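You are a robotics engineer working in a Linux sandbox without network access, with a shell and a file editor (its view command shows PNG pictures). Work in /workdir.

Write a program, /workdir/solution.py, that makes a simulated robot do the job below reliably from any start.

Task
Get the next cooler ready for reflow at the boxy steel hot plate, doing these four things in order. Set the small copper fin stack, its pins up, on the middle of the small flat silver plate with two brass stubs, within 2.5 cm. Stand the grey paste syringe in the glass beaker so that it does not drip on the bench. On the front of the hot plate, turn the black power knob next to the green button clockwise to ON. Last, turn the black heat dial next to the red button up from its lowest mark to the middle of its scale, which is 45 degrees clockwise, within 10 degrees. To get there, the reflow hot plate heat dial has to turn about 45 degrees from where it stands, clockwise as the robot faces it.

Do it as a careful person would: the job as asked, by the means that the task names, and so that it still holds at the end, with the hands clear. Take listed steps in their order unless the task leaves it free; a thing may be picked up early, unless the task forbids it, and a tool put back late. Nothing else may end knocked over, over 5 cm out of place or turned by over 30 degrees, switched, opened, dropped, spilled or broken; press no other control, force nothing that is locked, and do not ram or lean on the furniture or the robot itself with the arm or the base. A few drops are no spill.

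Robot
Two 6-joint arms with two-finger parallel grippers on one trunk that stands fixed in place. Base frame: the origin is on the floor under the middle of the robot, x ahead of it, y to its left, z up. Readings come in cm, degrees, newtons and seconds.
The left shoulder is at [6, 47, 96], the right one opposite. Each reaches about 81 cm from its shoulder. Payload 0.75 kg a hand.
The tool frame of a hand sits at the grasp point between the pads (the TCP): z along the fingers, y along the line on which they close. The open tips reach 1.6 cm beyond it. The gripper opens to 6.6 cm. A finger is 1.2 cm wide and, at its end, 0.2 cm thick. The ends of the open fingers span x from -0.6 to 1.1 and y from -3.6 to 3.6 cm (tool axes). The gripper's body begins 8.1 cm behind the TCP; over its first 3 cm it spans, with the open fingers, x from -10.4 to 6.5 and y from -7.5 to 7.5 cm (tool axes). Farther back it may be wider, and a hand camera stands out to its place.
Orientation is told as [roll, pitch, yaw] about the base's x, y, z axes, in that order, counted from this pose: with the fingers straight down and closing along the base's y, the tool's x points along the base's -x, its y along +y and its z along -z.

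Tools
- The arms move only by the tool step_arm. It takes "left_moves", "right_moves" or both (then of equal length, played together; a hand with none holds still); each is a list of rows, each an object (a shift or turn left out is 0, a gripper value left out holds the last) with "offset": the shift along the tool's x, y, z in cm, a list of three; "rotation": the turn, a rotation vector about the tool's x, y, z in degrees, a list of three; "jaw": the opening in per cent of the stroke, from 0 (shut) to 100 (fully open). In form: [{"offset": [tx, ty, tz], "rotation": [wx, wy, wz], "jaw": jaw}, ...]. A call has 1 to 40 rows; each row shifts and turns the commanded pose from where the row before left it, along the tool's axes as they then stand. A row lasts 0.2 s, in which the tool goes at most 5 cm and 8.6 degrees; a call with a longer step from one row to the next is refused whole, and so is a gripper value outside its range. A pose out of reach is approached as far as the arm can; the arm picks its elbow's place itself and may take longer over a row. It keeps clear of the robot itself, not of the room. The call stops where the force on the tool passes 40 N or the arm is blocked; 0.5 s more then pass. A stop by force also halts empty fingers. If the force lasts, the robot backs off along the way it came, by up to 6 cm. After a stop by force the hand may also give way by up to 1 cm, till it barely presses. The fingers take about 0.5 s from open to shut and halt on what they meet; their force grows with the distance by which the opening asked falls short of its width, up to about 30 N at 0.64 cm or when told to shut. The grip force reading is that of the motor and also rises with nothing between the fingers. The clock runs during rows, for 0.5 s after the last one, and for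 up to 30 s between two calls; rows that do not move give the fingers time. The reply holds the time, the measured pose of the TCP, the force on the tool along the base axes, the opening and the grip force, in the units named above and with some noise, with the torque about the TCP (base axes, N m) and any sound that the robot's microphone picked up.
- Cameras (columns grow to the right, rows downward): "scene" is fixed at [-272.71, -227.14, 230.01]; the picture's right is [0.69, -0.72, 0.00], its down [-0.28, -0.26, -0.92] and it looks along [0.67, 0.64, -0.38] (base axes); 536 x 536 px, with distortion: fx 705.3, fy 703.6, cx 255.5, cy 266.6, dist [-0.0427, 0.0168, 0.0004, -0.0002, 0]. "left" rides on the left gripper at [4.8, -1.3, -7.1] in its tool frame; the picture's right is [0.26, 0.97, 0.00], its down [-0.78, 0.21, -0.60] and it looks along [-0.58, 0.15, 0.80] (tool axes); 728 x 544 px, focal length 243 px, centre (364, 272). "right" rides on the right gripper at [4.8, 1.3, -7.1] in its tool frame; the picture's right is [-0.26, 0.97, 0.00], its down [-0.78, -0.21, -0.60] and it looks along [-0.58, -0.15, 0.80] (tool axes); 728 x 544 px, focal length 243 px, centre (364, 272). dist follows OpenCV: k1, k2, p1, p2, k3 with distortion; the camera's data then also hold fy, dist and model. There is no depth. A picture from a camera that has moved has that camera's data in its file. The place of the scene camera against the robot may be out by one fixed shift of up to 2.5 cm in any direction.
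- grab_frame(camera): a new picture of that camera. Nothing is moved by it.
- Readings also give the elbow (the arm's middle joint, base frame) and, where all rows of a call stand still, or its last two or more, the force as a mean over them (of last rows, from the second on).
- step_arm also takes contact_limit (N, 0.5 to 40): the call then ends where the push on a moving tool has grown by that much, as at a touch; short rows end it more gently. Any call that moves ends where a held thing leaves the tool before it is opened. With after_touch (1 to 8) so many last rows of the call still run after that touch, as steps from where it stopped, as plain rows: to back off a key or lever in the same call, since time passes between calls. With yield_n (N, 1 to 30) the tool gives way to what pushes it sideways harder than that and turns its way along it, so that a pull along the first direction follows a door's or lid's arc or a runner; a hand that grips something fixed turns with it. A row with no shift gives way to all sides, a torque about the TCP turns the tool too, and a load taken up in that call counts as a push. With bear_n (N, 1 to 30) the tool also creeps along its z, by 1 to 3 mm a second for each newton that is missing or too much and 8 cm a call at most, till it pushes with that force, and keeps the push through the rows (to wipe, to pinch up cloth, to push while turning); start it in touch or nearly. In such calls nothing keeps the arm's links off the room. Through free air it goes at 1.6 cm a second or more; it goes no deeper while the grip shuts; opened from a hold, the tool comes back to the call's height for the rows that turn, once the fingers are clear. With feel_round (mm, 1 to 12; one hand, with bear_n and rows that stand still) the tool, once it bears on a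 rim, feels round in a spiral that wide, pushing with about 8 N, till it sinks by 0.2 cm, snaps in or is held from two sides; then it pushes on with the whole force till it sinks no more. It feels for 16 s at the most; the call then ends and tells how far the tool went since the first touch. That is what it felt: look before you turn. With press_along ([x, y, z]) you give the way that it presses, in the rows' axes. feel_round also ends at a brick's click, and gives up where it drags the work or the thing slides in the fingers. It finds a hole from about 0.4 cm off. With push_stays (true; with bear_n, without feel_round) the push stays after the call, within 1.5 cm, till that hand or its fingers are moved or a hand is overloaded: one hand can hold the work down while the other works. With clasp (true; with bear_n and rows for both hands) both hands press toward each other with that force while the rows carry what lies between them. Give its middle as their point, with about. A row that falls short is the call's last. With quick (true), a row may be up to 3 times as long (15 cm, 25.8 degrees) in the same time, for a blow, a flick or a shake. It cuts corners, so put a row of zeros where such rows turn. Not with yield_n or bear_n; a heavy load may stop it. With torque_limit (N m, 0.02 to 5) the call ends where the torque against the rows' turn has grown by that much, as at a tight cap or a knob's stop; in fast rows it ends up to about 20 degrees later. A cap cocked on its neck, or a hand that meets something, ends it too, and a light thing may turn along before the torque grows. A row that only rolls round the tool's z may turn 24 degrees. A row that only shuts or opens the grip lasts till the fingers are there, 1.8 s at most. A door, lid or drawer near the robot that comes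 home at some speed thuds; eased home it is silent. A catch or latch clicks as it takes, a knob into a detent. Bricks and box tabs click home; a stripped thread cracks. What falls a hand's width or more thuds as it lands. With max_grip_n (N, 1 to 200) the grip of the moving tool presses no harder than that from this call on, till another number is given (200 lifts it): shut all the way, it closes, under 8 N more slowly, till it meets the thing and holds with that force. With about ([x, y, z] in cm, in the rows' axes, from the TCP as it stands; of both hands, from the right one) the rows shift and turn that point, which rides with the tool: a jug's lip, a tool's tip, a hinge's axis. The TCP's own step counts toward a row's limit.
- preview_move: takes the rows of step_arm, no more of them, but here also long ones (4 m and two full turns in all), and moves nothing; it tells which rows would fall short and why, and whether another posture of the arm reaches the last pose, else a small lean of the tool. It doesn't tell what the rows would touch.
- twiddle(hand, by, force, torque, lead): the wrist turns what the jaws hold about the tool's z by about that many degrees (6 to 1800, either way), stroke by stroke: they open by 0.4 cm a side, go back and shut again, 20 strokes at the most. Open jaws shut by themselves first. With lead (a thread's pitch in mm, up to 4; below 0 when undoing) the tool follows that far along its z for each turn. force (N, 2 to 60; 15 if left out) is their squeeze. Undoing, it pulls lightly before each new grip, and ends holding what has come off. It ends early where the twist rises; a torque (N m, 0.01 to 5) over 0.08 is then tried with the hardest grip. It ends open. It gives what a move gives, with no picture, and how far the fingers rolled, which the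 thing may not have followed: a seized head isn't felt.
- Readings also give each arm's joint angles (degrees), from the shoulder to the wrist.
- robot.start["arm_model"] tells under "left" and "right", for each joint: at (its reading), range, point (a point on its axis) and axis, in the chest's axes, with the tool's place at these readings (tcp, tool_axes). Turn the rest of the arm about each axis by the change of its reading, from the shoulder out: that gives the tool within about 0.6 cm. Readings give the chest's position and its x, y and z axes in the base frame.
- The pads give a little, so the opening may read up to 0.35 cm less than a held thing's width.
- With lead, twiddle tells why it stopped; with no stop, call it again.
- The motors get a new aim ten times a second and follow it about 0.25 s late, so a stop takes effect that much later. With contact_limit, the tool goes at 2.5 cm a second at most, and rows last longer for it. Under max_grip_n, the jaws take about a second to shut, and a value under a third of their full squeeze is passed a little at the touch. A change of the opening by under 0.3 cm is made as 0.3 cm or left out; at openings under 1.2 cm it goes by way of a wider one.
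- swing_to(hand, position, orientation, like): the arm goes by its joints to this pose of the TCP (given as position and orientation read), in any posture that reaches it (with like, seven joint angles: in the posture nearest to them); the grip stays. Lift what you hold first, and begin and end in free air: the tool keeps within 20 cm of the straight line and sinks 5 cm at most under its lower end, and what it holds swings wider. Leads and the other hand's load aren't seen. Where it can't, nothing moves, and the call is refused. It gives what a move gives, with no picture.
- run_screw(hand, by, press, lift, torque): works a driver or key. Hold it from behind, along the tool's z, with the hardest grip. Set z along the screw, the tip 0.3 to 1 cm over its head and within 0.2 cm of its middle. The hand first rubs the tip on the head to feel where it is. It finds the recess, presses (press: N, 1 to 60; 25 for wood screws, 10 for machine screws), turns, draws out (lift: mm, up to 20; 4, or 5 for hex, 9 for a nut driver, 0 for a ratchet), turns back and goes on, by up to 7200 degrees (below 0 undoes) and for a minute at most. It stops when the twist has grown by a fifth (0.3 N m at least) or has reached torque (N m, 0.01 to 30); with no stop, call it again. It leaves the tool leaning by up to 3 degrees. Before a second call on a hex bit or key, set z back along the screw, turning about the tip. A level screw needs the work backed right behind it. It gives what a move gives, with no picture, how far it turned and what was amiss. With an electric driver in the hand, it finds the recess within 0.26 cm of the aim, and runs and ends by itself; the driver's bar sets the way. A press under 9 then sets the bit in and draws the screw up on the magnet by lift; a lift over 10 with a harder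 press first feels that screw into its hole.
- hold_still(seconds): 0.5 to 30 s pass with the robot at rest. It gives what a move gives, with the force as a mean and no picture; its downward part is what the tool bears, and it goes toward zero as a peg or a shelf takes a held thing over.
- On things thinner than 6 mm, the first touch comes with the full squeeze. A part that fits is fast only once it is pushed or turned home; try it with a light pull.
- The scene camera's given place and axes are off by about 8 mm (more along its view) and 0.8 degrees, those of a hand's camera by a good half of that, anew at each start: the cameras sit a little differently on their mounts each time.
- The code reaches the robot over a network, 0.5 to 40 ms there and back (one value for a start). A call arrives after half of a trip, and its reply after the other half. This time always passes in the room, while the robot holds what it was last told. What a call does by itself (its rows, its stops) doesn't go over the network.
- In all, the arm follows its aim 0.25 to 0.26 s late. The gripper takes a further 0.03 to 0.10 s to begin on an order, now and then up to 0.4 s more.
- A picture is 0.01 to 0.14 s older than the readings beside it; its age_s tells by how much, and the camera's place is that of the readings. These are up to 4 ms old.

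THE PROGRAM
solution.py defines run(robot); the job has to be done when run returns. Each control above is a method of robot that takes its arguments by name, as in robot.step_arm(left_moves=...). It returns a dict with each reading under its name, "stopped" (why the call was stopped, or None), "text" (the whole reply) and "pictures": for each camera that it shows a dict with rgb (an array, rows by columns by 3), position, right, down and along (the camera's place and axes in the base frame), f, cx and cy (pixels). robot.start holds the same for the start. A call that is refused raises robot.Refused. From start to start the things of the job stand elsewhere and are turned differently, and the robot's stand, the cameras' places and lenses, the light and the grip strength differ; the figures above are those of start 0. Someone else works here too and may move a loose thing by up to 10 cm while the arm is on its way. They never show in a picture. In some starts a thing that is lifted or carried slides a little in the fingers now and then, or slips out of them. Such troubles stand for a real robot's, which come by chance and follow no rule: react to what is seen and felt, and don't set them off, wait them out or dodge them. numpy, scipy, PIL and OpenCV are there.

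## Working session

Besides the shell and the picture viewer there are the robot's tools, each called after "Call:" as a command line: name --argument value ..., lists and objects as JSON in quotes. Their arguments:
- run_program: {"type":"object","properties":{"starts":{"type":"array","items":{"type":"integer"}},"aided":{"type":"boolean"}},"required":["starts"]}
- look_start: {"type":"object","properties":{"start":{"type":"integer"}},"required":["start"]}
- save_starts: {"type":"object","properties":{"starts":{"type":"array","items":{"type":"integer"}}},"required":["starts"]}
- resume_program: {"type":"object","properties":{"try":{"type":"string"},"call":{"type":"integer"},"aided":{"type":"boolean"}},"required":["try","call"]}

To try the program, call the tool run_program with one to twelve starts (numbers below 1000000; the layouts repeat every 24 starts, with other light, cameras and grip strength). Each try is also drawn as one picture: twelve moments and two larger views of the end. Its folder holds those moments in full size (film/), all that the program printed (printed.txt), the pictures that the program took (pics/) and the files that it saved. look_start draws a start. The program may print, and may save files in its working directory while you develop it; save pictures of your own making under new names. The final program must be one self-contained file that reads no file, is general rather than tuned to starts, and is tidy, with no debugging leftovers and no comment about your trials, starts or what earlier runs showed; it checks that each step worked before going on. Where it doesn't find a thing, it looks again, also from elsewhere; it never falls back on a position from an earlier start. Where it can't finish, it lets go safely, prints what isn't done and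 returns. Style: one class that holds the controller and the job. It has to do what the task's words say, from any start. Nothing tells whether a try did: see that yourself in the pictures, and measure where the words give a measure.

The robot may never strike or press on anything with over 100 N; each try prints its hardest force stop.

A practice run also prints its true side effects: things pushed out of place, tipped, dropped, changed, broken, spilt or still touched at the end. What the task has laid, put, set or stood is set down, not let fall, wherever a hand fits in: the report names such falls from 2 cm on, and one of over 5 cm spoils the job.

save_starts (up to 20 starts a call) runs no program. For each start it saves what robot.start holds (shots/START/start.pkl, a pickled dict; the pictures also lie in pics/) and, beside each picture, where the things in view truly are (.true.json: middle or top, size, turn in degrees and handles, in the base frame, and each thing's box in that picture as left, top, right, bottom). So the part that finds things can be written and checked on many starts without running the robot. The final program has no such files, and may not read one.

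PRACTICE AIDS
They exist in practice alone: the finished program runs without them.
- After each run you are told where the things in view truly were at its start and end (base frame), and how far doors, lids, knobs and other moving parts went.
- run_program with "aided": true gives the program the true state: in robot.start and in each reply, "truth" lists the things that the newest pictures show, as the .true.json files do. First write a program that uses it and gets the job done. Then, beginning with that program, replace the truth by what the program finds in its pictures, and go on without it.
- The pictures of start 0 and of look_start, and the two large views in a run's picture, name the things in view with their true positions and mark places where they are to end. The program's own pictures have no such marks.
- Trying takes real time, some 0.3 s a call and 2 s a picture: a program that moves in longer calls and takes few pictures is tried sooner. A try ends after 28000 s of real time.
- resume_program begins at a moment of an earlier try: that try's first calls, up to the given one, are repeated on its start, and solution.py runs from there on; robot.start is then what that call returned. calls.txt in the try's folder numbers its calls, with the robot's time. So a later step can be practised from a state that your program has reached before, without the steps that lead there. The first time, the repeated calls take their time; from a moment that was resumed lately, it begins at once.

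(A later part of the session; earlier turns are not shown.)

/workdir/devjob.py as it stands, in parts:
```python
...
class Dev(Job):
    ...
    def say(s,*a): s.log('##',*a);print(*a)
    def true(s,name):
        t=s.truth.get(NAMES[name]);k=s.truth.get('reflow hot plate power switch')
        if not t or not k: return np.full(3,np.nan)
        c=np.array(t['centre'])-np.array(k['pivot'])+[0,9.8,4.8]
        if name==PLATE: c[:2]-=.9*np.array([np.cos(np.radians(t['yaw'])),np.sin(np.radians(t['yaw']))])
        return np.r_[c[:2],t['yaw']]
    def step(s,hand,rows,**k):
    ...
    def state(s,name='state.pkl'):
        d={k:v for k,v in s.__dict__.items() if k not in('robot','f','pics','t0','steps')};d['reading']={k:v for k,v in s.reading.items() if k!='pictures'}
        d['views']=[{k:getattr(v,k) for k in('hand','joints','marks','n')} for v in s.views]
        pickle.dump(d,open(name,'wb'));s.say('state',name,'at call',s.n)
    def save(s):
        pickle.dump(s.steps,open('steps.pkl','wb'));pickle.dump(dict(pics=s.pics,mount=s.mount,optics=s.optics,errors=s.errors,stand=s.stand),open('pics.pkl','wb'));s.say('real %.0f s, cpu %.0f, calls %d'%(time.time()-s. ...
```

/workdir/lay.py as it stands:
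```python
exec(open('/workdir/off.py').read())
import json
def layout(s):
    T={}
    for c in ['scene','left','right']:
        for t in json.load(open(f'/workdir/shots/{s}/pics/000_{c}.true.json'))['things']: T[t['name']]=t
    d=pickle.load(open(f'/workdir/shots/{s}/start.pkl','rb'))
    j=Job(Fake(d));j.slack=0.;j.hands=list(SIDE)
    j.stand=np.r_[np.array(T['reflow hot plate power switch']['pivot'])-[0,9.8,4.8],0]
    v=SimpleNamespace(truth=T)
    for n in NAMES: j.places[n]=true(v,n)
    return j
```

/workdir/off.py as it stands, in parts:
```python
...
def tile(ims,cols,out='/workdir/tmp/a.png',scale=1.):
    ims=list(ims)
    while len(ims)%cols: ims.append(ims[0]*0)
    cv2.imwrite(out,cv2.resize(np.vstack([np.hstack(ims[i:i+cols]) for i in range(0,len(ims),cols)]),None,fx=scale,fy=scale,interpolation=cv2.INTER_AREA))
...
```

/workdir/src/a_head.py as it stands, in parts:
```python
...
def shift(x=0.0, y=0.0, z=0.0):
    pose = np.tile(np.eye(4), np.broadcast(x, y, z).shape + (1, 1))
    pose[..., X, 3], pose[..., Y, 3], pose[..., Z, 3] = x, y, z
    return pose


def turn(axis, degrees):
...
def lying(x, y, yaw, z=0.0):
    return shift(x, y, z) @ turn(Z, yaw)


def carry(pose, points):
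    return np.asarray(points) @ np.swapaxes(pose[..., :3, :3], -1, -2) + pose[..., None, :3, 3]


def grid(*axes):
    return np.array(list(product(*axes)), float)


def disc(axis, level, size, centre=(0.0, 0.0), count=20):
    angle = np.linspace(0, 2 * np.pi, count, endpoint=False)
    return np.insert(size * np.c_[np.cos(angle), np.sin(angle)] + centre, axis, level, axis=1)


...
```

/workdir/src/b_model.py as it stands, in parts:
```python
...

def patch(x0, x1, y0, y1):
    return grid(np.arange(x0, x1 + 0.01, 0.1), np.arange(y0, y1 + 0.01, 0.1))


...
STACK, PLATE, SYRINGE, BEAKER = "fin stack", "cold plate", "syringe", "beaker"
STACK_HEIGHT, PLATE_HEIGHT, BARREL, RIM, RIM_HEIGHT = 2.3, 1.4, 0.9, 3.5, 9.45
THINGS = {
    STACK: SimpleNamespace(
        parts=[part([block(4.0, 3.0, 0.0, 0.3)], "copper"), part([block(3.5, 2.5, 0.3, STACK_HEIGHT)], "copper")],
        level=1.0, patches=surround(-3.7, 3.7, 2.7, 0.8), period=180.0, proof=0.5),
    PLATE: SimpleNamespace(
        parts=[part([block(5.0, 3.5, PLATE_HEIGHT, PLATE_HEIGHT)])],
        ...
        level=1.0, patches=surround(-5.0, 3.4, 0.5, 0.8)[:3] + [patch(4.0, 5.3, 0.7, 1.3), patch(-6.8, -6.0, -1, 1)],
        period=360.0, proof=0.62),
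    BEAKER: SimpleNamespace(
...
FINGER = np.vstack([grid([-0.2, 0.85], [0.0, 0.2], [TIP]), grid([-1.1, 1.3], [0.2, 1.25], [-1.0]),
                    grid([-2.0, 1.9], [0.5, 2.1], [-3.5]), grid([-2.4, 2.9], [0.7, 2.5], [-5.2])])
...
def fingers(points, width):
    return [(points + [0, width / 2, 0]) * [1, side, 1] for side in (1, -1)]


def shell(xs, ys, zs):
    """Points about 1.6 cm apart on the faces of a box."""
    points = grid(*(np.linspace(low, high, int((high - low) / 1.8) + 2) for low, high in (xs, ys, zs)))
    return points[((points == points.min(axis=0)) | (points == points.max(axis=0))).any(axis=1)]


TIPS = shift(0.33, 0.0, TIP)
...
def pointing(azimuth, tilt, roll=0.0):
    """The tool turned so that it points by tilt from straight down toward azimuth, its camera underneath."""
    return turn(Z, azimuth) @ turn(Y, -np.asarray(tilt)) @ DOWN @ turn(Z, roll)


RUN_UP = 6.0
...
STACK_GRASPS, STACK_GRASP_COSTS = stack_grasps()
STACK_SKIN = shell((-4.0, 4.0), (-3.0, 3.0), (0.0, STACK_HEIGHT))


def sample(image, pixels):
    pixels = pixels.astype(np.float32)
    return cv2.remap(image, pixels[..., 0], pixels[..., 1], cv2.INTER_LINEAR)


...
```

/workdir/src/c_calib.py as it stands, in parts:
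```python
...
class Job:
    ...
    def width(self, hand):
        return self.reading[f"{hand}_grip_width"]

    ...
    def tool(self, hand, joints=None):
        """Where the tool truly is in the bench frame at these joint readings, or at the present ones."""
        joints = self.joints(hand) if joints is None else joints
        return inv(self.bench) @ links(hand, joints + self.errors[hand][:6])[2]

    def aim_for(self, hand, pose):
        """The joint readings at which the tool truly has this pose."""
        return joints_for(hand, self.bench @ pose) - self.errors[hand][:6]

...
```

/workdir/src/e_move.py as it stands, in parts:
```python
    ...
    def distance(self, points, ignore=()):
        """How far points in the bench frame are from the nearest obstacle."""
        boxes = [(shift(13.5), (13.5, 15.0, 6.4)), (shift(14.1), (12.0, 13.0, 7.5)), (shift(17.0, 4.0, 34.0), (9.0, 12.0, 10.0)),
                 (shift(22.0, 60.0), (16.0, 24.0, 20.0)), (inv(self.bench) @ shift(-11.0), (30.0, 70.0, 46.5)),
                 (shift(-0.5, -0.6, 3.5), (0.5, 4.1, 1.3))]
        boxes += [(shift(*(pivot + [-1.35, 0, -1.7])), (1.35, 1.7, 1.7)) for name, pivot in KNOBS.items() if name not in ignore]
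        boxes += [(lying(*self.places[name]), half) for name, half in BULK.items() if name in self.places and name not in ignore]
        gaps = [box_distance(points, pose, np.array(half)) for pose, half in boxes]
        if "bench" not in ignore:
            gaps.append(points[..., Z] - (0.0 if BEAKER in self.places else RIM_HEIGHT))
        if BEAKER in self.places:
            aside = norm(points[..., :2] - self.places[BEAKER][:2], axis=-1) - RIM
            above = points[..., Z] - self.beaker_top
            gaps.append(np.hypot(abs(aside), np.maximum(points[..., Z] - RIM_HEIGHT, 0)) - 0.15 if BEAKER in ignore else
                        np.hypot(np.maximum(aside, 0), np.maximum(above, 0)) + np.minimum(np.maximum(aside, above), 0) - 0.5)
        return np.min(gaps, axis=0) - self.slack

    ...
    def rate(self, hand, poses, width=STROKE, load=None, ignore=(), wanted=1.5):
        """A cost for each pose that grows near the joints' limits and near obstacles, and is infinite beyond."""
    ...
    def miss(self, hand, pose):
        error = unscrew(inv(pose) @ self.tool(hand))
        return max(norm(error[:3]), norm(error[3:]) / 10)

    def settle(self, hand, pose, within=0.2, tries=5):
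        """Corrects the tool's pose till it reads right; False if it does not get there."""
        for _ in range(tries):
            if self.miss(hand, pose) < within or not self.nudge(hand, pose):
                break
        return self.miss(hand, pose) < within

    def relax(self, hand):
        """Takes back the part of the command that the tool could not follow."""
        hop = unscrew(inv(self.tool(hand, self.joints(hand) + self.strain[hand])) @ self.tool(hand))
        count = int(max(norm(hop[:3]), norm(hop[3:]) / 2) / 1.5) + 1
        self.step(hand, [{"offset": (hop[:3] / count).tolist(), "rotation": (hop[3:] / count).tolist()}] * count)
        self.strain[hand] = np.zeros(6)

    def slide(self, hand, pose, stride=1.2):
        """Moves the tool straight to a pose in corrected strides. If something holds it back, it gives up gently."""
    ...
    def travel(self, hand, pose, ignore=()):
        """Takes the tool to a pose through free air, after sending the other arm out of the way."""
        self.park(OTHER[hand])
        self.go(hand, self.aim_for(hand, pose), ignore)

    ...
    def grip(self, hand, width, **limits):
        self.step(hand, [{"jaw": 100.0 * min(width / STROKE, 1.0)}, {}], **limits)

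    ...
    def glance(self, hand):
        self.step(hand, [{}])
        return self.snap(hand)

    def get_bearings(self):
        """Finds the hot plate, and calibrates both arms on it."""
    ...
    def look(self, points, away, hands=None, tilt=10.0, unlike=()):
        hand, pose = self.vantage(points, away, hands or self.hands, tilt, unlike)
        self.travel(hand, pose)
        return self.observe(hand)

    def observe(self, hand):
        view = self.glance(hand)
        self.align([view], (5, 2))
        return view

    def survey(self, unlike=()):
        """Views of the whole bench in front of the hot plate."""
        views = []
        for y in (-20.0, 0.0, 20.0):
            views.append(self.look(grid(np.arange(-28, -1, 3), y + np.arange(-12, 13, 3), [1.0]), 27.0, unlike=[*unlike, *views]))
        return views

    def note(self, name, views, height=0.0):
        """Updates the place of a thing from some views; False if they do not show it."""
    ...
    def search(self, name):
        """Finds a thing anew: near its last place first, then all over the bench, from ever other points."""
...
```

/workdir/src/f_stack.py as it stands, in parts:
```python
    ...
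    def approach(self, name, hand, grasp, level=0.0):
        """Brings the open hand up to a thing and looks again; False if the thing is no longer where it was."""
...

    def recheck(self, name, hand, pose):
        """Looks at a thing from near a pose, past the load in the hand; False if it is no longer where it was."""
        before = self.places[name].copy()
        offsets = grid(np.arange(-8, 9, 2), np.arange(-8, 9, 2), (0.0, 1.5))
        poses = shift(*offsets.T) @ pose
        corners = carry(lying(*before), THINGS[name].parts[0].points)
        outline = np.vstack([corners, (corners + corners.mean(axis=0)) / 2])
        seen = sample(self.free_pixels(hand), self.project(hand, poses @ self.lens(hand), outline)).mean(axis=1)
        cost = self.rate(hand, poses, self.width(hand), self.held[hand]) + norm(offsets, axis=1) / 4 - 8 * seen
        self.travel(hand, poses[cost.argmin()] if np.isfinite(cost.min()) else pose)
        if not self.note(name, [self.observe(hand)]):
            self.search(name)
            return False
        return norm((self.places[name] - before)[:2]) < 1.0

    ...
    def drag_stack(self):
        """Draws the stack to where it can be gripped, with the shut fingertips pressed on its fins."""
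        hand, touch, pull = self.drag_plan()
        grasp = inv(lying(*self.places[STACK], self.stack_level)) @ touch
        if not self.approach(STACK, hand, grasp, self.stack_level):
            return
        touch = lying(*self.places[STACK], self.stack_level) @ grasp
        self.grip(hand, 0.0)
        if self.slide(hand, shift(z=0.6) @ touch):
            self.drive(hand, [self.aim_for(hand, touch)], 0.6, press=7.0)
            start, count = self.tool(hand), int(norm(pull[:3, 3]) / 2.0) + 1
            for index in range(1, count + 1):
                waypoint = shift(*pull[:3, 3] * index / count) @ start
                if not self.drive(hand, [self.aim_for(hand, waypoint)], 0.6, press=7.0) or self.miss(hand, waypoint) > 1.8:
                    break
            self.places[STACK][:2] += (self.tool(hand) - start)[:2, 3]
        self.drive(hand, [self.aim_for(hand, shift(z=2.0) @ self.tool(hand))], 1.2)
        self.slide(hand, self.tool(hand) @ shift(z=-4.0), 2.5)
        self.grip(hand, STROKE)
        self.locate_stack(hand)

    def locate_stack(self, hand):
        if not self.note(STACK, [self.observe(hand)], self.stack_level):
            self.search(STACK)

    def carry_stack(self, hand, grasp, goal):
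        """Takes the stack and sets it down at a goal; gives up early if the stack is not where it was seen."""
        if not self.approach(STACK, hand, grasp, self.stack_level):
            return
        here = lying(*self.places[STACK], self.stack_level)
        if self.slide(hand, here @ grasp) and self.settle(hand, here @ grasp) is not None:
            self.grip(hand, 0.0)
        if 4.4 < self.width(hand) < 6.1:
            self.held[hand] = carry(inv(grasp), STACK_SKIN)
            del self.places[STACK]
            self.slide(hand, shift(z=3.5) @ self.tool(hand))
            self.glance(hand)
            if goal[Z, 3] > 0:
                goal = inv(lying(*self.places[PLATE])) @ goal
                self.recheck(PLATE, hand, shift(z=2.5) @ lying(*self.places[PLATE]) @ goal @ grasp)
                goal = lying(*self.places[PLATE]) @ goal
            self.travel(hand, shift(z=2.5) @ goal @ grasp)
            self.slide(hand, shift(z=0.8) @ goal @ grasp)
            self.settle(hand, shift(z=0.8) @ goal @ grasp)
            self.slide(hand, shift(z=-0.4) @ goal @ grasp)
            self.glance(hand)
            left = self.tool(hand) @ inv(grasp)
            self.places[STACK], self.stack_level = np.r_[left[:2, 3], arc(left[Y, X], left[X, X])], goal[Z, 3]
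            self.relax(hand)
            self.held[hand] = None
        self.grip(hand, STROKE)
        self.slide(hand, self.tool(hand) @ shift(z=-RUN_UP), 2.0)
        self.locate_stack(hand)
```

```bash
cd /workdir; python3 - <<'E'
s=open('/workdir/src/b_model.py').read()
s=s.replace('''def sample(image, pixels):''','''SYRINGE_END, SYRINGE_JAW, RELEASE_JAW = 5.3, 3.6, 3.8
SYRINGE_SKIN = np.vstack([disc(X, x, BARREL, count=8) for x in np.arange(-5.0, 3.1, 1.6)]
                         + [disc(X, -SYRINGE_END, 1.5, count=8), disc(X, SYRINGE_END, 0.2, count=3)])


def syringe_grasps():
    """Grasps just below the flange, in a frame on the barrel's axis: the hold, the hand's lean about the barrel, the cost."""
    flip, slant, lean, spare = grid((1, -1), np.arange(-20, 41, 10), (-24, -12, 0, 12, 24), (0.0, 1.2)).T
    along = -4.15 + spare + 1.6 * np.tan(np.radians(np.maximum(slant + 19, 0)))
    holds = shift(along) @ pointing(90 + 90 * flip, -flip * slant) @ inv(TIPS)
    leans = turn(X, lean)
    tips = carry(leans @ holds, np.vstack(fingers(FINGER, SYRINGE_JAW)))
    depth = (tips[..., Z].min(axis=1) + BARREL - 0.1) / -(leans @ holds)[:, Z, Z]
    return holds @ shift(z=depth), leans, (slant / 40) ** 2 + (lean / 16) ** 2 + spare


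SYRINGE_HOLDS, SYRINGE_LEANS, SYRINGE_GRASP_COSTS = syringe_grasps()


def sample(image, pixels):''')
open('/workdir/src/b_model.py','w').write(s)
E
cat > src/g_syringe.py <<'E'

    # The syringe

    def insertions(self, hand, hold, load):
        """Ways to lower the syringe into the beaker, nozzle first: the tool's poses over and in it, and the costs."""
        azimuth, lean, height = grid(np.arange(-135, 136, 15), (-6, 4, 13, 22), (0.7, 1.2, 1.8, 2.6, 3.4)).T
        aside = -0.6 * (RIM_HEIGHT - height) * np.tan(np.radians(lean))
        beaker = lying(*self.places[BEAKER][:2], azimuth)
        standing = turn(Y, 90 + lean) @ turn(X, 180.0) @ shift(-SYRINGE_END) @ hold
        over, inside = beaker @ shift(z=RIM_HEIGHT + 2.2) @ standing, beaker @ shift(aside, 0.0, height) @ standing
        cost = self.rate(hand, inside, RELEASE_JAW, load, (BEAKER, SYRINGE, "bench"), wanted=0.9)
        good = np.isfinite(cost)
        cost[good] += self.rate(hand, over[good], 2 * BARREL, load, (SYRINGE,)) / 2
        cost[good] += self.rate(hand, inside[good] @ shift(z=-RUN_UP), RELEASE_JAW, None, (BEAKER, SYRINGE)) / 2
        return over, inside, cost + (height / 1.5) ** 2 + ((lean - 13) / 20) ** 2

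    def syringe_plan(self):
        """The best hand, hold and lean with which to take the syringe to the beaker."""
        picks = lying(*self.places[SYRINGE], BARREL) @ SYRINGE_LEANS @ SYRINGE_HOLDS
        best = np.inf, None
        for hand in self.hands:
            cost = self.rate(hand, picks, SYRINGE_JAW, ignore=(SYRINGE, "bench")) + SYRINGE_GRASP_COSTS
            cost += self.rate(hand, picks @ shift(z=-RUN_UP), ignore=(SYRINGE,)) / 2
            for index in np.argsort(cost)[:20]:
                if cost[index] < best[0]:
                    hold = SYRINGE_HOLDS[index]
                    total = cost[index] + self.insertions(hand, hold, carry(inv(hold), SYRINGE_SKIN))[2].min()
                    if total < best[0]:
                        best = total, (hand, hold, SYRINGE_LEANS[index], index, cost[index], total)
        return best[1]
E
cat > tmp/t16.py <<'E'
exec(open('/workdir/lay.py').read())
def desc(T): return f'az {arc(T[1,2],T[0,2]):.0f} tilt {np.degrees(np.arccos(-T[2,2])):.0f}'
G=grid((1, -1), np.arange(-20, 41, 10), (-24, -12, 0, 12, 24), (0.0, 1.2));I=grid(np.arange(-135, 136, 15), (-6, 4, 13, 22), (0.7, 1.2, 1.8, 2.6, 3.4))
for s in map(int,sys.argv[1:]):
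    j=layout(s);t=time.time();j.places[STACK]=j.places[PLATE].copy()
    p=j.syringe_plan()
    if p is None: print(s,'none');continue
    h,hold,lean,i,c,tot=p;o,ins,cost=j.insertions(h,hold,carry(inv(hold), SYRINGE_SKIN));k=cost.argmin()
    print(s,h,G[i],'%.1f %.1f'%(c,tot),'q',j.aim_for(h,lying(*j.places[SYRINGE], BARREL)@lean@hold).round(0),I[k],desc(ins[k]),'q',j.aim_for(h,ins[k]).round(0),'%.1f s'%(time.time()-t))
E
python3 tmp/t16.py $(seq 0 23)
```

```text
0 right [  1. -10. -24.   0.] 2.7 5.8 q [33. 52. 47. 22. 67. 11.] [-45.   13.    2.6] az -45 tilt 87 q [ 53.  30. 104. -82.  94. 135.] 4.2 s
1 right [  1.  10. -24.   0.] 2.3 4.0 q [  51.   32.   83.  -26.   75. -132.] [ 0.  13.   1.8] az 0 tilt 67 q [  49.    7.  128. -102.   45.  131.] 6.9 s
2 right [ 1. 10. 12.  0.] 0.6 2.8 q [41. 36. 75.  8. 83. 79.] [75.  13.   1.8] az 75 tilt 67 q [  -2.   -3.  142.   84.   64. -134.] 6.5 s
3 left [  1. -10.   0.   0.] 0.1 3.7 q [ 59.  39.  68.   4.  63. -23.] [-105.    22.     2.6] az -105 tilt 78 q [  54.   43.   73.   96.   50. -114.] 6.7 s
4 left [  1.  10. -12.   0.] 0.8 3.1 q [ 51.  44.  59.  16.  74. 149.] [-30.   13.    1.8] az -30 tilt 67 q [ 64.  42.  69. -79.  32.  92.] 7.0 s
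5 left [  1.  20. -12.   0.] 0.8 2.8 q [ 44.  39.  72.  23.  77. 101.] [-30.   13.    1.8] az -30 tilt 57 q [ 74.  33.  79. -65.  40.  86.] 6.3 s
6 right [  1. -10.  12.   0.] 0.9 4.2 q [ 43.  50.  48.  -8.  68. -20.] [90.  22.   2.6] az 90 tilt 78 q [  20.   19.  117.   96.   67. -135.] 3.3 s
7 right [  1.  10. -12.   0.] 0.6 2.8 q [ 54.  47.  54.  -3.  64. 140.] [105.   13.    1.8] az 105 tilt 67 q [  18.   17.  113.   74.   73. -127.] 9.1 s
8 left [-1. 10.  0.  0.] 0.1 3.3 q [ 24.  20. 102. -11.  61. 109.] [-105.    13.     2.6] az -105 tilt 67 q [ 14.  20. 108.  71.  77.  54.] 4.8 s
9 left [1. 0. 0. 0.] 0.0 3.0 q [  52.   25.   93.    0.   62. -123.] [-30.   13.    2.6] az -30 tilt 77 q [  66.   42.   74. -104.   36.  117.] 5.0 s
10 right [  1.  20. -12.   0.] 0.8 2.8 q [45. 39. 70. 20. 56. 93.] [ 0.  13.   1.8] az 0 tilt 57 q [ 58.   1. 128. -79.  47. 116.] 7.2 s
11 right [ 1. 10. 12.  0.] 0.6 2.8 q [ 64.  34.  78. -16.  61. -61.] [-30.   13.    1.8] az -30 tilt 67 q [ 71.  17. 113. -65.  83. 131.] 6.9 s
12 right [ 1. 20. 12.  0.] 0.8 2.8 q [ 42.  15. 112.  28.  41. 142.] [75.  13.   1.8] az 75 tilt 57 q [ -13.  -12.  144.   65.   67. -126.] 5.9 s
13 left [ 1. 10.  0.  0.] 0.1 3.3 q [ 48.  33.  80.   7.  59. 140.] [-30.    4.    2.6] az -30 tilt 76 q [ 70.  49.  60. -91.  38. 103.] 6.4 s
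14 right [ 1. 10. 12.  0.] 0.6 2.8 q [ 65.  45.  58. -16.  73. -53.] [ 0.  13.   1.8] az 0 tilt 67 q [ 71.  11. 123. -85.  61. 128.] 6.0 s
15 right [  1.  -20.   24.    1.2] 6.5 14.1 q [ 27.  46.  59.  -1.  44. -50.] [90.  13.   3.4] az 90 tilt 97 q [   4.   32.  111.   98.   93. -144.] 0.4 s
16 right [  1.  20. -12.   0.] 0.8 2.8 q [45. 44. 62. 22. 83. 32.] [120.   13.    1.8] az 120 tilt 57 q [  20.   15.  109.   57.   80. -124.] 7.5 s
17 right [ -1.  10. -12.   0.] 1.0 4.1 q [ 49.  10. 118. -17.  44.  11.] [75.  13.   2.6] az 75 tilt 67 q [ -4.   4. 131.  81.  66.  48.] 6.4 s
18 right [  1.   0. -12.   0.] 0.6 3.4 q [43. 38. 70.  1. 60. 84.] [105.   22.    1.8] az 105 tilt 68 q [   7.   11.  123.   69.   80. -134.] 4.8 s
19 right [  1. -10.   0.   0.] 0.2 3.9 q [45. 50. 49. -2. 72. 12.] [-30.   22.    2.6] az -30 tilt 78 q [ 60.  24. 108. -81.  82. 132.] 5.3 s
20 left [-1. 10.  0.  0.] 0.1 3.8 q [51. 32. 80. -1. 57.  4.] [-30.   13.    2.6] az -30 tilt 67 q [ 69.  48.  57. -72.  37. -95.] 9.0 s
21 right [  1. -10.   0.   0.] 0.1 3.7 q [ 42.  25.  93. -11.  60.  84.] [90.  22.   2.6] az 90 tilt 78 q [   8.   34.   90.   84.   77. -122.] 4.5 s
22 left [  1.  10. -12.   0.] 0.6 2.8 q [ 57.  36.  74. -16.  71. -32.] [-30.   13.    1.8] az -30 tilt 67 q [ 73.  41.  71. -80.  39.  97.] 7.3 s
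23 right [  1.  10. -12.   0.] 0.7 2.9 q [  63.   33.   81.  -17.   64. -147.] [ 0.  13.   1.8] az 0 tilt 67 q [ 62.  11. 123. -91.  55. 128.] 7.4 s
```

```bash
cd /workdir; sed -i 's/RELEASE_JAW = 5.3, 3.6, 3.8/RELEASE_JAW = 5.3, 3.6, 2.7/' src/b_model.py; sed -i 's/(0.7, 1.2, 1.8, 2.6, 3.4)/(0.8, 1.2, 1.6, 2.0, 2.6, 3.4)/; s/wanted=0.9/wanted=0.7/; s/(height \/ 1.5) \*\* 2/(height \/ 1.2) ** 2/' src/g_syringe.py; sed -i 's/(0.7, 1.2, 1.8, 2.6, 3.4)/(0.8, 1.2, 1.6, 2.0, 2.6, 3.4)/' tmp/t16.py; python3 tmp/t16.py 0 1 2 3 5 6 8 9 13 15 17 19 20 21
```

```text
0 right [  1. -10. -24.   0.] 2.7 6.5 q [33. 52. 47. 22. 67. 11.] [-45.   13.    1.2] az -45 tilt 87 q [ 53.  32. 104. -82.  94. 137.] 4.4 s
1 right [  1.  10. -24.   0.] 2.3 4.4 q [  51.   32.   83.  -26.   75. -132.] [-45.   22.    1.6] az -45 tilt 58 q [ 52.  25.  94. -58.  81. 118.] 10.4 s
2 right [ 1. 20.  0.  0.] 0.2 2.9 q [36. 30. 87. 21. 69. 67.] [ 0.  22.   1.6] az 0 tilt 48 q [ 49. -13. 141. -67.  38. 100.] 8.5 s
3 left [  1. -10. -12.   0.] 0.6 4.3 q [ 64.  36.  74. -10.  57. -13.] [-105.     4.     0.8] az -105 tilt 96 q [  52.   49.   79.  120.   66. -136.] 7.0 s
5 left [ 1. 20.  0.  0.] 0.2 2.9 q [45. 31. 85. 22. 60. 97.] [-90.   22.    1.6] az -90 tilt 48 q [ 56.  33.  75.  43.  37. -61.] 5.9 s
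6 right [  1. -10.  12.   0.] 0.9 4.5 q [ 43.  50.  48.  -8.  68. -20.] [105.    4.    0.8] az 105 tilt 96 q [  16.   36.  106.   94.   94. -142.] 3.1 s
8 left [  1. -10. -12.   0.] 0.6 4.3 q [ 16.  11. 115.  13.  42. -95.] [-105.     4.     0.8] az -105 tilt 96 q [  11.   34.  110.   90.   97. -144.] 6.4 s
9 left [ 1. 10.  0.  0.] 0.3 3.2 q [  56.   22.   98.  -11.   55. -114.] [-90.  13.   2.] az -90 tilt 67 q [ 46.  44.  65.  76.  41. -93.] 7.1 s
13 left [ 1. 10.  0.  0.] 0.1 3.6 q [ 48.  33.  80.   7.  59. 140.] [-30.    4.    0.8] az -30 tilt 76 q [ 70.  51.  60. -94.  38. 106.] 5.2 s
15 right [  1.  -20.   24.    1.2] 6.5 9.9 q [ 27.  46.  59.  -1.  44. -50.] [90.  22.   0.8] az 90 tilt 88 q [   4.   31.  112.   92.   86. -143.] 0.4 s
17 right [ -1.  10. -12.   0.] 1.0 4.7 q [ 49.  10. 118. -17.  44.  11.] [90. 13.  2.] az 90 tilt 67 q [ -4.  13. 121.  70.  77.  48.] 5.7 s
19 right [  1. -10. -12.   0.] 0.6 4.4 q [40. 47. 53. 11. 68.  5.] [105.    4.    0.8] az 105 tilt 96 q [   7.   37.  104.   88.  100. -141.] 3.9 s
20 right [ 1. 10. 24.  0.] 2.4 4.5 q [ 65.  50.  50. -20.  62. -59.] [ 0.  22.   1.6] az 0 tilt 58 q [ 60.  15. 109. -75.  50. 110.] 7.7 s
21 right [  1.   0. -12.   0.] 1.0 4.2 q [ 37.  19. 102.   5.  47.  70.] [-30.  22.   2.] az -30 tilt 68 q [ 48.  30.  92. -76.  69. 116.] 5.6 s
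```

```bash
cd /workdir; python3 - <<'E'
s=open('/workdir/src/e_move.py').read()
a=s.index("        if BEAKER in self.places:\n");b=s.index("        return np.min(gaps, axis=0) - self.slack")
s=s[:a]+'''        if BEAKER in self.places and BEAKER not in ignore:
            aside = norm(points[..., :2] - self.places[BEAKER][:2], axis=-1) - RIM
            above = points[..., Z] - self.beaker_top
            gaps.append(np.hypot(np.maximum(aside, 0), np.maximum(above, 0)) + np.minimum(np.maximum(aside, above), 0) - 0.5)
'''+s[b:]
open('/workdir/src/e_move.py','w').write(s)
s=open('/workdir/src/b_model.py').read()
s=s.replace('''def shell(xs, ys, zs):''','''def finger_distance(points, width):
    """About how far points in the tool frame lie from the fingers."""
    x, y, z = points[..., X], abs(points[..., Y]) - width / 2, points[..., Z]
    sections = FINGER.reshape(-1, 4, 3)[::-1]
    (x0, y0), (x1, y1) = ([np.interp(z, sections[:, 0, Z], sections[:, corner, axis]) for axis in (X, Y)] for corner in (0, 3))
    return np.max([x0 - x, x - x1, y0 - y, y - y1, z - TIP], axis=0)


def shell(xs, ys, zs):''')
open('/workdir/src/b_model.py','w').write(s)
s=open('/workdir/src/g_syringe.py').read()
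a=s.index("    def insertions");b=s.index("    def syringe_plan")
s=s[:a]+'''    def insertions(self, hand, hold):
        """Ways to lower the syringe into the beaker, nozzle first: the tool's poses over and in it, and the costs."""
        lean, height = np.meshgrid((-12.0, -4.0, 4.0, 11.0, 17.0, 22.0), np.arange(0.7, 4.0, 0.2), indexing="ij")
        standing = turn(Y, 90 + lean) @ turn(X, 180.0) @ shift(-SYRINGE_END) @ hold
        lowered = shift(-0.62 * (RIM_HEIGHT - height) * np.tan(np.radians(lean)), 0.0, height) @ standing
        wall = np.vstack([disc(Z, RIM_HEIGHT - below, RIM, count=60) for below in (0.0, 1.0)])
        gap = finger_distance(carry(inv(lowered), wall), RELEASE_JAW).min(axis=-1)
        fit = np.where(gap > 0.3, (height / 1.3) ** 2 + 10 * np.maximum(0.6 - gap, 0) + (lean / 30) ** 2, np.inf)
        best = np.arange(len(fit)), fit.argmin(axis=1)
        beaker = lying(*self.places[BEAKER][:2], np.arange(-135, 136, 15))[:, None]
        over = (beaker @ shift(z=RIM_HEIGHT + 2.2) @ standing[best]).reshape(-1, 4, 4)
        inside = (beaker @ lowered[best]).reshape(-1, 4, 4)
        cost = self.rate(hand, inside, RELEASE_JAW, ignore=(BEAKER, SYRINGE)) + np.tile(fit[best], len(beaker))
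        good = np.isfinite(cost)
        cost[good] += self.rate(hand, over[good], 2 * BARREL, ignore=(SYRINGE,)) / 2
        cost[good] += self.rate(hand, inside[good] @ shift(z=-RUN_UP), ignore=(BEAKER, SYRINGE)) / 2
        return over, inside, cost

'''+s[b:].replace("self.insertions(hand, hold, carry(inv(hold), SYRINGE_SKIN))","self.insertions(hand, hold)")
open('/workdir/src/g_syringe.py','w').write(s)
E
cat > tmp/t16.py <<'E'
exec(open('/workdir/lay.py').read())
def desc(T): return f'az {arc(T[1,2],T[0,2]):.0f} tilt {np.degrees(np.arccos(-T[2,2])):.0f}'
G=grid((1, -1), np.arange(-20, 41, 10), (-24, -12, 0, 12, 24), (0.0, 1.2))
for s in map(int,sys.argv[1:]):
    j=layout(s);t=time.time();j.places[STACK]=j.places[PLATE].copy()
    p=j.syringe_plan()
    if p is None: print(s,'none');continue
    h,hold,lean,i,c,tot=p;o,ins,cost=j.insertions(h,hold);k=cost.argmin();A=ins[k]@inv(hold)
    print(s,h,G[i],'%.1f %.1f'%(c,tot),'q',j.aim_for(h,lying(*j.places[SYRINGE], BARREL)@lean@hold).round(0),'lean',(-12,-4,4,11,17,22)[k%6],'h %.1f'%carry(A,[[5.3,0,0]])[0,2],desc(ins[k]),'q',j.aim_for(h,ins[k]).round(0),'%.1f s'%(time.time()-t))
E
python3 tmp/t16.py $(seq 0 23)
```

```text
0 right [  1. -10. -24.   0.] 2.7 5.6 q [33. 52. 47. 22. 67. 11.] lean 17 h 2.1 az -45 tilt 83 q [ 53.  29. 104. -80.  91. 134.] 2.2 s
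1 right [  1.  20. -24.   0.] 2.5 4.2 q [  53.   29.   91.  -34.   65. -125.] lean 17 h 1.5 az -45 tilt 53 q [ 52.  23.  93. -54.  79. 115.] 3.7 s
2 right [ 1. 20.  0.  0.] 0.2 2.3 q [36. 30. 87. 21. 69. 67.] lean 17 h 1.7 az -60 tilt 53 q [ 55.  13. 111. -46.  87. 131.] 3.1 s
3 left [  1. -10.   0.   0.] 0.1 3.5 q [ 59.  39.  68.   4.  63. -23.] lean 17 h 2.3 az -105 tilt 83 q [  54.   44.   75.  104.   53. -121.] 5.1 s
4 left [  1.  20. -12.   0.] 0.8 2.7 q [ 50.  39.  71.  23.  60. 143.] lean 11 h 1.7 az -30 tilt 59 q [ 64.  42.  64. -58.  34.  71.] 4.1 s
5 left [ 1. 20.  0.  0.] 0.2 2.3 q [45. 31. 85. 22. 60. 97.] lean 17 h 1.7 az -105 tilt 53 q [ 52.  38.  70.  56.  51. -82.] 2.5 s
6 right [  1. -10.  12.   0.] 0.9 4.0 q [ 43.  50.  48.  -8.  68. -20.] lean 22 h 2.1 az -30 tilt 78 q [ 67.  31.  96. -76.  88. 128.] 1.6 s
7 right [ 1. 20.  0.  0.] 0.3 2.4 q [ 48.  49.  51.  15.  66. 130.] lean 17 h 1.7 az -45 tilt 53 q [ 64.  25.  91. -49.  88. 122.] 5.2 s
8 left [-1. 10.  0.  0.] 0.1 3.3 q [ 24.  20. 102. -11.  61. 109.] lean 11 h 2.3 az -120 tilt 69 q [15. 28. 96. 64. 90. 53.] 3.1 s
9 left [1. 0. 0. 0.] 0.0 2.5 q [  52.   25.   93.    0.   62. -123.] lean 17 h 1.9 az -90 tilt 73 q [  45.   45.   67.   89.   42. -104.] 2.9 s
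10 right [ 1. 20.  0.  0.] 0.4 2.4 q [44. 49. 52. 20. 75. 99.] lean 17 h 1.7 az -45 tilt 53 q [ 59.  20.  99. -51.  83. 122.] 5.3 s
11 right [ 1. 20.  0.  0.] 0.3 2.3 q [ 66.  46.  58. -18.  84. -64.] lean 17 h 1.7 az -45 tilt 53 q [ 65.  18. 102. -49.  86. 126.] 3.8 s
12 right [ 1. 20. 12.  0.] 0.8 2.7 q [ 42.  15. 112.  28.  41. 142.] lean 11 h 1.7 az -45 tilt 59 q [ 61.  -2. 134. -57.  80. 134.] 3.3 s
13 left [ 1. 10.  0.  0.] 0.1 2.8 q [ 48.  33.  80.   7.  59. 140.] lean 4 h 2.1 az -30 tilt 76 q [ 70.  49.  60. -92.  38. 104.] 3.3 s
14 right [ 1. 10. 12.  0.] 0.6 2.7 q [ 65.  45.  58. -16.  73. -53.] lean 17 h 1.7 az -30 tilt 63 q [ 71.  23. 100. -62.  84. 124.] 4.3 s
15 right [  1.  -20.   24.    1.2] 6.5 15.1 q [ 27.  46.  59.  -1.  44. -50.] lean 22 h 3.7 az 90 tilt 88 q [   5.   27.  111.   92.   85. -139.] 0.3 s
16 right [ 1. 10.  0.  0.] 0.1 2.3 q [50. 44. 60.  7. 83. 43.] lean 11 h 1.9 az 90 tilt 69 q [  18.    6.  132.   88.   63. -134.] 4.5 s
17 right [ -1.  10. -12.   0.] 1.0 3.9 q [ 49.  10. 118. -17.  44.  11.] lean 17 h 2.1 az -60 tilt 63 q [ 52.  20. 105. -56.  90. -49.] 3.6 s
18 right [  1.   0. -12.   0.] 0.6 2.8 q [43. 38. 70.  1. 60. 84.] lean 11 h 1.9 az 90 tilt 79 q [   3.   10.  135.   86.   79. -144.] 2.5 s
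19 right [  1. -10.   0.   0.] 0.2 3.7 q [45. 50. 49. -2. 72. 12.] lean 17 h 2.3 az -30 tilt 83 q [ 61.  26. 109. -84.  86. 135.] 3.0 s
20 left [-1. 10.  0.  0.] 0.1 3.6 q [51. 32. 80. -1. 57.  4.] lean 11 h 2.3 az -90 tilt 69 q [49. 49. 58. 77. 39. 90.] 3.8 s
21 right [  1.   0. -12.   0.] 1.0 3.3 q [ 37.  19. 102.   5.  47.  70.] lean 11 h 1.9 az -45 tilt 79 q [ 51.  41.  78. -78.  89. 120.] 2.7 s
22 left [ 1. 10.  0.  0.] 0.1 2.3 q [ 53.  42.  63.  -7.  82. -41.] lean 11 h 1.9 az -90 tilt 69 q [  52.   40.   75.   87.   35. -102.] 4.0 s
23 right [ 1. 20.  0.  0.] 0.6 2.6 q [  59.   25.   95.  -12.   42. -149.] lean 17 h 1.7 az -45 tilt 53 q [ 60.  28.  87. -50.  87. 119.] 5.1 s
```

```bash
cd /workdir; python3 - <<'E'
s=open('/workdir/src/f_stack.py').read()
s=s.replace('''    def recheck(self''','''    def take(self, name, hand, grasp, level=0.0):
        """Picks a thing up; False if it had been moved or the fingers missed it."""
        thing = THINGS[name]
        if not self.approach(name, hand, grasp, level):
            return False
        pick = lying(*self.places[name], level) @ grasp
        self.grip(hand, thing.jaw)
        if self.slide(hand, pick @ shift(z=-0.9)):
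            self.settle(hand, pick @ shift(z=-0.9))
            self.settle(hand, pick, tries=2)
        if self.miss(hand, pick) < 0.8:
            self.grip(hand, 0.0)
            if abs(self.width(hand) - thing.width) < 0.45:
                self.held[hand] = carry(inv(grasp), thing.skin)
                self.slide(hand, shift(z=3.5) @ pick)
                return True
            self.grip(hand, thing.jaw)
        self.withdraw(hand)
        self.locate(name, hand, level)
        return False

    def withdraw(self, hand):
        self.slide(hand, self.tool(hand) @ shift(z=-RUN_UP), 2.0)
        self.grip(hand, STROKE)

    def locate(self, name, hand, level=0.0):
        if not self.note(name, [self.observe(hand)], level):
            self.search(name)

    def recheck(self''')
a=s.index("    def locate_stack(");
s=s[:a]+'''    def carry_stack(self, hand, grasp, goal):
        """Takes the stack and sets it down at a goal."""
        if not self.take(STACK, hand, grasp, self.stack_level):
            return
        del self.places[STACK]
        if goal[Z, 3] > 0:
            goal = inv(lying(*self.places[PLATE])) @ goal
            self.recheck(PLATE, hand, shift(z=2.5) @ lying(*self.places[PLATE]) @ goal @ grasp)
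            goal = lying(*self.places[PLATE]) @ goal
        self.travel(hand, shift(z=2.5) @ goal @ grasp)
        if self.slide(hand, shift(z=0.9) @ goal @ grasp):
            self.settle(hand, shift(z=0.9) @ goal @ grasp, 0.3)
            self.slide(hand, shift(z=-0.4) @ goal @ grasp)
        left = self.tool(hand) @ inv(grasp)
        self.places[STACK], self.stack_level = np.r_[left[:2, 3], arc(left[Y, X], left[X, X])], goal[Z, 3]
        self.relax(hand)
        self.held[hand] = None
        self.grip(hand, STROKE)
        self.withdraw(hand)
        self.locate(STACK, hand, self.stack_level)
'''
s=s.replace('''        self.slide(hand, self.tool(hand) @ shift(z=-4.0), 2.5)
        self.grip(hand, STROKE)
        self.locate_stack(hand)''','''        self.withdraw(hand)
        self.locate(STACK, hand, self.stack_level)''')
s=s.replace("STACK_SKIN","THINGS[STACK].skin")
open('/workdir/src/f_stack.py','w').write(s)

s=open('/workdir/src/b_model.py').read()
a=s.index('def shell(');b=s.index('TIPS = ')
sh=s[a:b];s=s[:a]+s[b:]
s=s.replace('def patch(x0',sh+'def patch(x0')
s=s.replace("STACK_SKIN = shell((-4.0, 4.0), (-3.0, 3.0), (0.0, STACK_HEIGHT))\n","")
a=s.index('SYRINGE_SKIN =');b=s.index('def syringe_grasps')
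s=s[:a]+'\n\n'+s[b:]
s=s.replace("period=180.0, proof=0.5),","period=180.0, proof=0.5,\n        width=5.0, jaw=STROKE, skin=shell((-4.0, 4.0), (-3.0, 3.0), (0.0, STACK_HEIGHT))),")
s=s.replace("period=360.0, proof=0.62),","""period=360.0, proof=0.62, width=2 * BARREL, jaw=3.6,
        skin=np.vstack([disc(X, x, size, (0, BARREL), 8) for x, size in
                        zip((-5.3, -5.0, -3.4, -1.8, -0.2, 1.4, 3.0, 5.3), (1.5, *[BARREL] * 6, 0.2))])),""")
s=s.replace("SYRINGE_END, SYRINGE_JAW, RELEASE_JAW = 5.3, 3.6, 2.7","SYRINGE_END, RELEASE_JAW = 5.3, 2.7").replace("SYRINGE_JAW","THINGS[SYRINGE].jaw")
s=s.replace("+ BARREL - 0.1) /","+ BARREL) /")
open('/workdir/src/b_model.py','w').write(s)
s=open('/workdir/src/g_syringe.py').read()
s=s.replace("SYRINGE_JAW","THINGS[SYRINGE].jaw").replace("SYRINGE_LEANS[index], index, cost[index], total)","SYRINGE_LEANS[index])")
s+='''
    def carry_syringe(self, hand, hold, lean):
        if not self.take(SYRINGE, hand, shift(z=BARREL) @ lean @ hold):
            return
        del self.places[SYRINGE]
        self.glance(hand)
        for _ in range(3):
            over, inside, cost = self.insertions(hand, hold)
            if self.recheck(BEAKER, hand, over[cost.argmin()]):
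                break
        over, inside, _ = (values[cost.argmin()] for values in self.insertions(hand, hold))
        self.travel(hand, over)
        self.settle(hand, over, 0.3)
        self.glance(hand)
        self.slide(hand, inside)
        self.glance(hand)
        self.held[hand] = None
        self.grip(hand, RELEASE_JAW)
        self.glance(hand)
        self.withdraw(hand)
        self.beaker_top = 11.2
        self.observe(hand)
'''
open('/workdir/src/g_syringe.py','w').write(s)
s=open('/workdir/devjob.py').read()
s=s.replace("return np.r_[c[:2],t['yaw']]","return np.r_[c[:2],t['yaw']] if name!=SYRINGE else np.r_[c,t['yaw'],t['tilt']]")
open('/workdir/devjob.py','w').write(s)
E
cat > solution.py <<'E'
exec(open('/workdir/devjob.py').read())
def run(robot):
    j=Dev(robot);j.watch=SYRINGE
    try:
        j.get_bearings()
        V=j.survey()
        for n in THINGS:
            j.note(n,j.views)
            j.say(n,j.places.get(n),j.true(n))
        j.state()
        for k in range(3):
            p=j.syringe_plan();j.carry_syringe(*p)
            j.say(j.n,j.true(SYRINGE),j.true(BEAKER))
            if SYRINGE not in j.places: break
        x,y,_=j.places[BEAKER]
        v=j.look(disc(Z,RIM_HEIGHT,RIM,(x,y)),14.,hands=[p[0]])
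        j.state('state2.pkl')
    finally: j.save()
E
```

```text
(no output)
```

Call:
run_program --starts '[2,3]' --aided true

```text
start 2: the program ran to its end; ended at 155 s after 95 calls; force stops 0; side effects: none; picture: runs/012_start2/film.png
truly, at the start (base frame, cm): pasted fin stack middle [47.8, -26.6, 86.1], turned -170.0 degrees; dull cold plate middle [43.2, 5.6, 85.7], turned -73.0 degrees; paste syringe middle [35.6, -12.7, 85.9], turned 141.0 degrees; glass beaker middle [35.0, -29.7, 89.7], turned 90.0 degrees; force stand middle [-148.1, -27.8, 97.5], turned -90.0 degrees; reflow hot plate power switch middle [56.8, -5.2, 89.8], turned to 0.0 degrees (shut 0.0, open 90.0); reflow hot plate heat dial middle [56.8, -25.8, 91.0], turned to 0.0 degrees (shut 0.0, open 90.0); new filter cartridge middle [45.0, 42.0, 87.0], turned -87.0 degrees; contact thermometer middle [42.5, -42.1, 86.2], turned 70.0 degrees; reflow hot plate stop button middle [57.4, -18.4, 89.8], slid to -0.0 (shut 0.0, open 0.4); fume extractor filter door middle [63.2, 39.5, 100.6], turned to 0.0 degrees (shut 0.0, open 110.0); unbrazed chamber middle [44.1, 68.5, 85.2], turned -85.0 degrees; fume extractor power switch middle [62.8, 46.0, 91.0], turned to 0.0 degrees (shut 0.0, open 90.0)
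truly, at the end (base frame, cm): pasted fin stack middle [47.8, -26.6, 86.1], turned -170.0 degrees; dull cold plate middle [43.2, 5.6, 85.7], turned -73.0 degrees; paste syringe middle [35.7, -12.9, 85.9], turned 139.0 degrees; glass beaker middle [35.0, -29.7, 89.7], turned 90.0 degrees; force stand middle [-148.1, -27.8, 97.5], turned -90.0 degrees; reflow hot plate power switch middle [56.8, -5.2, 89.8], turned to 0.0 degrees (shut 0.0, open 90.0); reflow hot plate heat dial middle [56.8, -25.8, 91.0], turned to 0.0 degrees (shut 0.0, open 90.0); contact thermometer middle [42.5, -42.1, 86.2], turned 70.0 degrees; reflow hot plate stop button middle [57.4, -18.4, 89.8], slid to -0.0 (shut 0.0, open 0.4); reflow hot plate start button middle [57.4, -12.7, 89.8], slid to -0.0 (shut 0.0, open 0.4); new filter cartridge middle [45.0, 42.0, 87.0], turned -87.0 degrees; fume extractor filter door middle [63.2, 39.5, 100.6], turned to 0.0 degrees (shut 0.0, open 110.0)
truly, parts that move: reflow hot plate power switch turns from 0 (shut) to 90 (open) degrees: 0 at the start, 0 to 0 on the way, 0 at the end; reflow hot plate heat dial turns from 0 (shut) to 90 (open) degrees: 0 at the start, 0 to 0 on the way, 0 at the end; reflow hot plate stop button slides from 0 (shut) to 4 (open) mm: -0 at the start, -0 to -0 on the way, -0 at the end; fume extractor filter door turns from 0 (shut) to 110 (open) degrees: 0 at the start, 0 to 0 on the way, 0 at the end; fume extractor power switch turns from 0 (shut) to 90 (open) degrees: 0 at the start, 0 to 0 on the way, 0 at the end; reflow hot plate start button slides from 0 (shut) to 4 (open) mm: -0 at the start, -0 to -0 on the way, -0 at the end; soldering bench solder drawer slides from 0 (shut) to 384 (open) mm: 0 at the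 start, 0 to 0 on the way, 0 at the end
fin stack [-10.14 -11.51 188.76] [ -10.1  -11.6 -170. ]
cold plate [-14.97  21.44 106.6 ] [-14.96  21.46 -73.  ]
syringe [-22.36   2.34 141.72] [-22.3   2.3   0.9 141.    0. ]
beaker [-22.99 -14.48   1.83] [-22.9 -14.7  90. ]
state state.pkl at call 46
92 [-22.2   2.1   0.9 139.    0. ] [-22.9 -14.7  90. ]
state state2.pkl at call 95
real 173 s, cpu 50, calls 95

start 3: the program ran to its end; ended at 170 s after 95 calls; force stops 0; side effects: none; picture: runs/012_start3/film.png
truly, at the start (base frame, cm): pasted fin stack middle [51.8, -3.8, 86.1], turned 134.0 degrees; dull cold plate middle [44.1, 20.8, 85.7], turned 15.0 degrees; paste syringe middle [32.8, 2.9, 85.9], turned 100.0 degrees; glass beaker middle [31.4, -12.9, 89.7], turned 86.0 degrees; reflow hot plate power switch middle [56.8, 14.8, 89.8], turned to 0.0 degrees (shut 0.0, open 90.0); reflow hot plate heat dial middle [56.8, -5.8, 91.0], turned to 0.0 degrees (shut 0.0, open 90.0); contact thermometer middle [42.5, -27.1, 86.2], turned 70.0 degrees; reflow hot plate start button middle [57.3, 7.2, 89.8], slid to -0.0 (shut 0.0, open 0.4); reflow hot plate stop button middle [57.3, 1.6, 89.8], slid to -0.0 (shut 0.0, open 0.4)
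truly, at the end (base frame, cm): pasted fin stack middle [51.8, -3.8, 86.1], turned 134.0 degrees; dull cold plate middle [44.1, 20.8, 85.7], turned 15.0 degrees; paste syringe middle [32.0, -13.1, 90.7], turned 150.0 degrees; glass beaker middle [31.4, -12.9, 89.7], turned 86.0 degrees; reflow hot plate power switch middle [56.8, 14.8, 89.8], turned to 0.0 degrees (shut 0.0, open 90.0); reflow hot plate heat dial middle [56.8, -5.8, 91.0], turned to 0.0 degrees (shut 0.0, open 90.0); contact thermometer middle [42.5, -27.1, 86.2], turned 70.0 degrees; reflow hot plate stop button middle [57.3, 1.6, 89.8], slid to -0.0 (shut 0.0, open 0.4); new filter cartridge middle [45.0, 62.0, 87.0], turned -87.0 degrees; reflow hot plate start button middle [57.3, 7.2, 89.8], slid to -0.0 (shut 0.0, open 0.4); fume extractor filter door middle [63.2, 59.5, 100.6], turned to 0.0 degrees (shut 0.0, open 110.0)
truly, parts that move: reflow hot plate power switch turns from 0 (shut) to 90 (open) degrees: 0 at the start, 0 to 0 on the way, 0 at the end; reflow hot plate heat dial turns from 0 (shut) to 90 (open) degrees: 0 at the start, 0 to 0 on the way, 0 at the end; reflow hot plate start button slides from 0 (shut) to 4 (open) mm: -0 at the start, -0 to -0 on the way, -0 at the end; reflow hot plate stop button slides from 0 (shut) to 4 (open) mm: -0 at the start, -0 to -0 on the way, -0 at the end; fume extractor filter door turns from 0 (shut) to 110 (open) degrees: 0 at the start, 0 to 0 on the way, 0 at the end; soldering bench solder drawer slides from 0 (shut) to 384 (open) mm: 0 at the start, 0 to 0 on the way, 0 at the end
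fin stack [ -6.18  -8.77 134.21] [ -6.1  -8.8 134. ]
cold plate [-14.68  15.58  15.22] [-14.67  15.57  15.  ]
syringe [-25.11  -2.04  99.65] [-25.1  -2.1   0.9 100.    0. ]
beaker [-26.51 -17.67   3.79] [-26.5 -17.9  86. ]
state state.pkl at call 46
49 [-17.8   2.1   0.9  97.    0. ] [-26.5 -17.9  86. ]
92 [-25.9 -18.1   5.7 150.   71. ] [-26.5 -17.9  86. ]
state state2.pkl at call 95
real 192 s, cpu 59, calls 95
```

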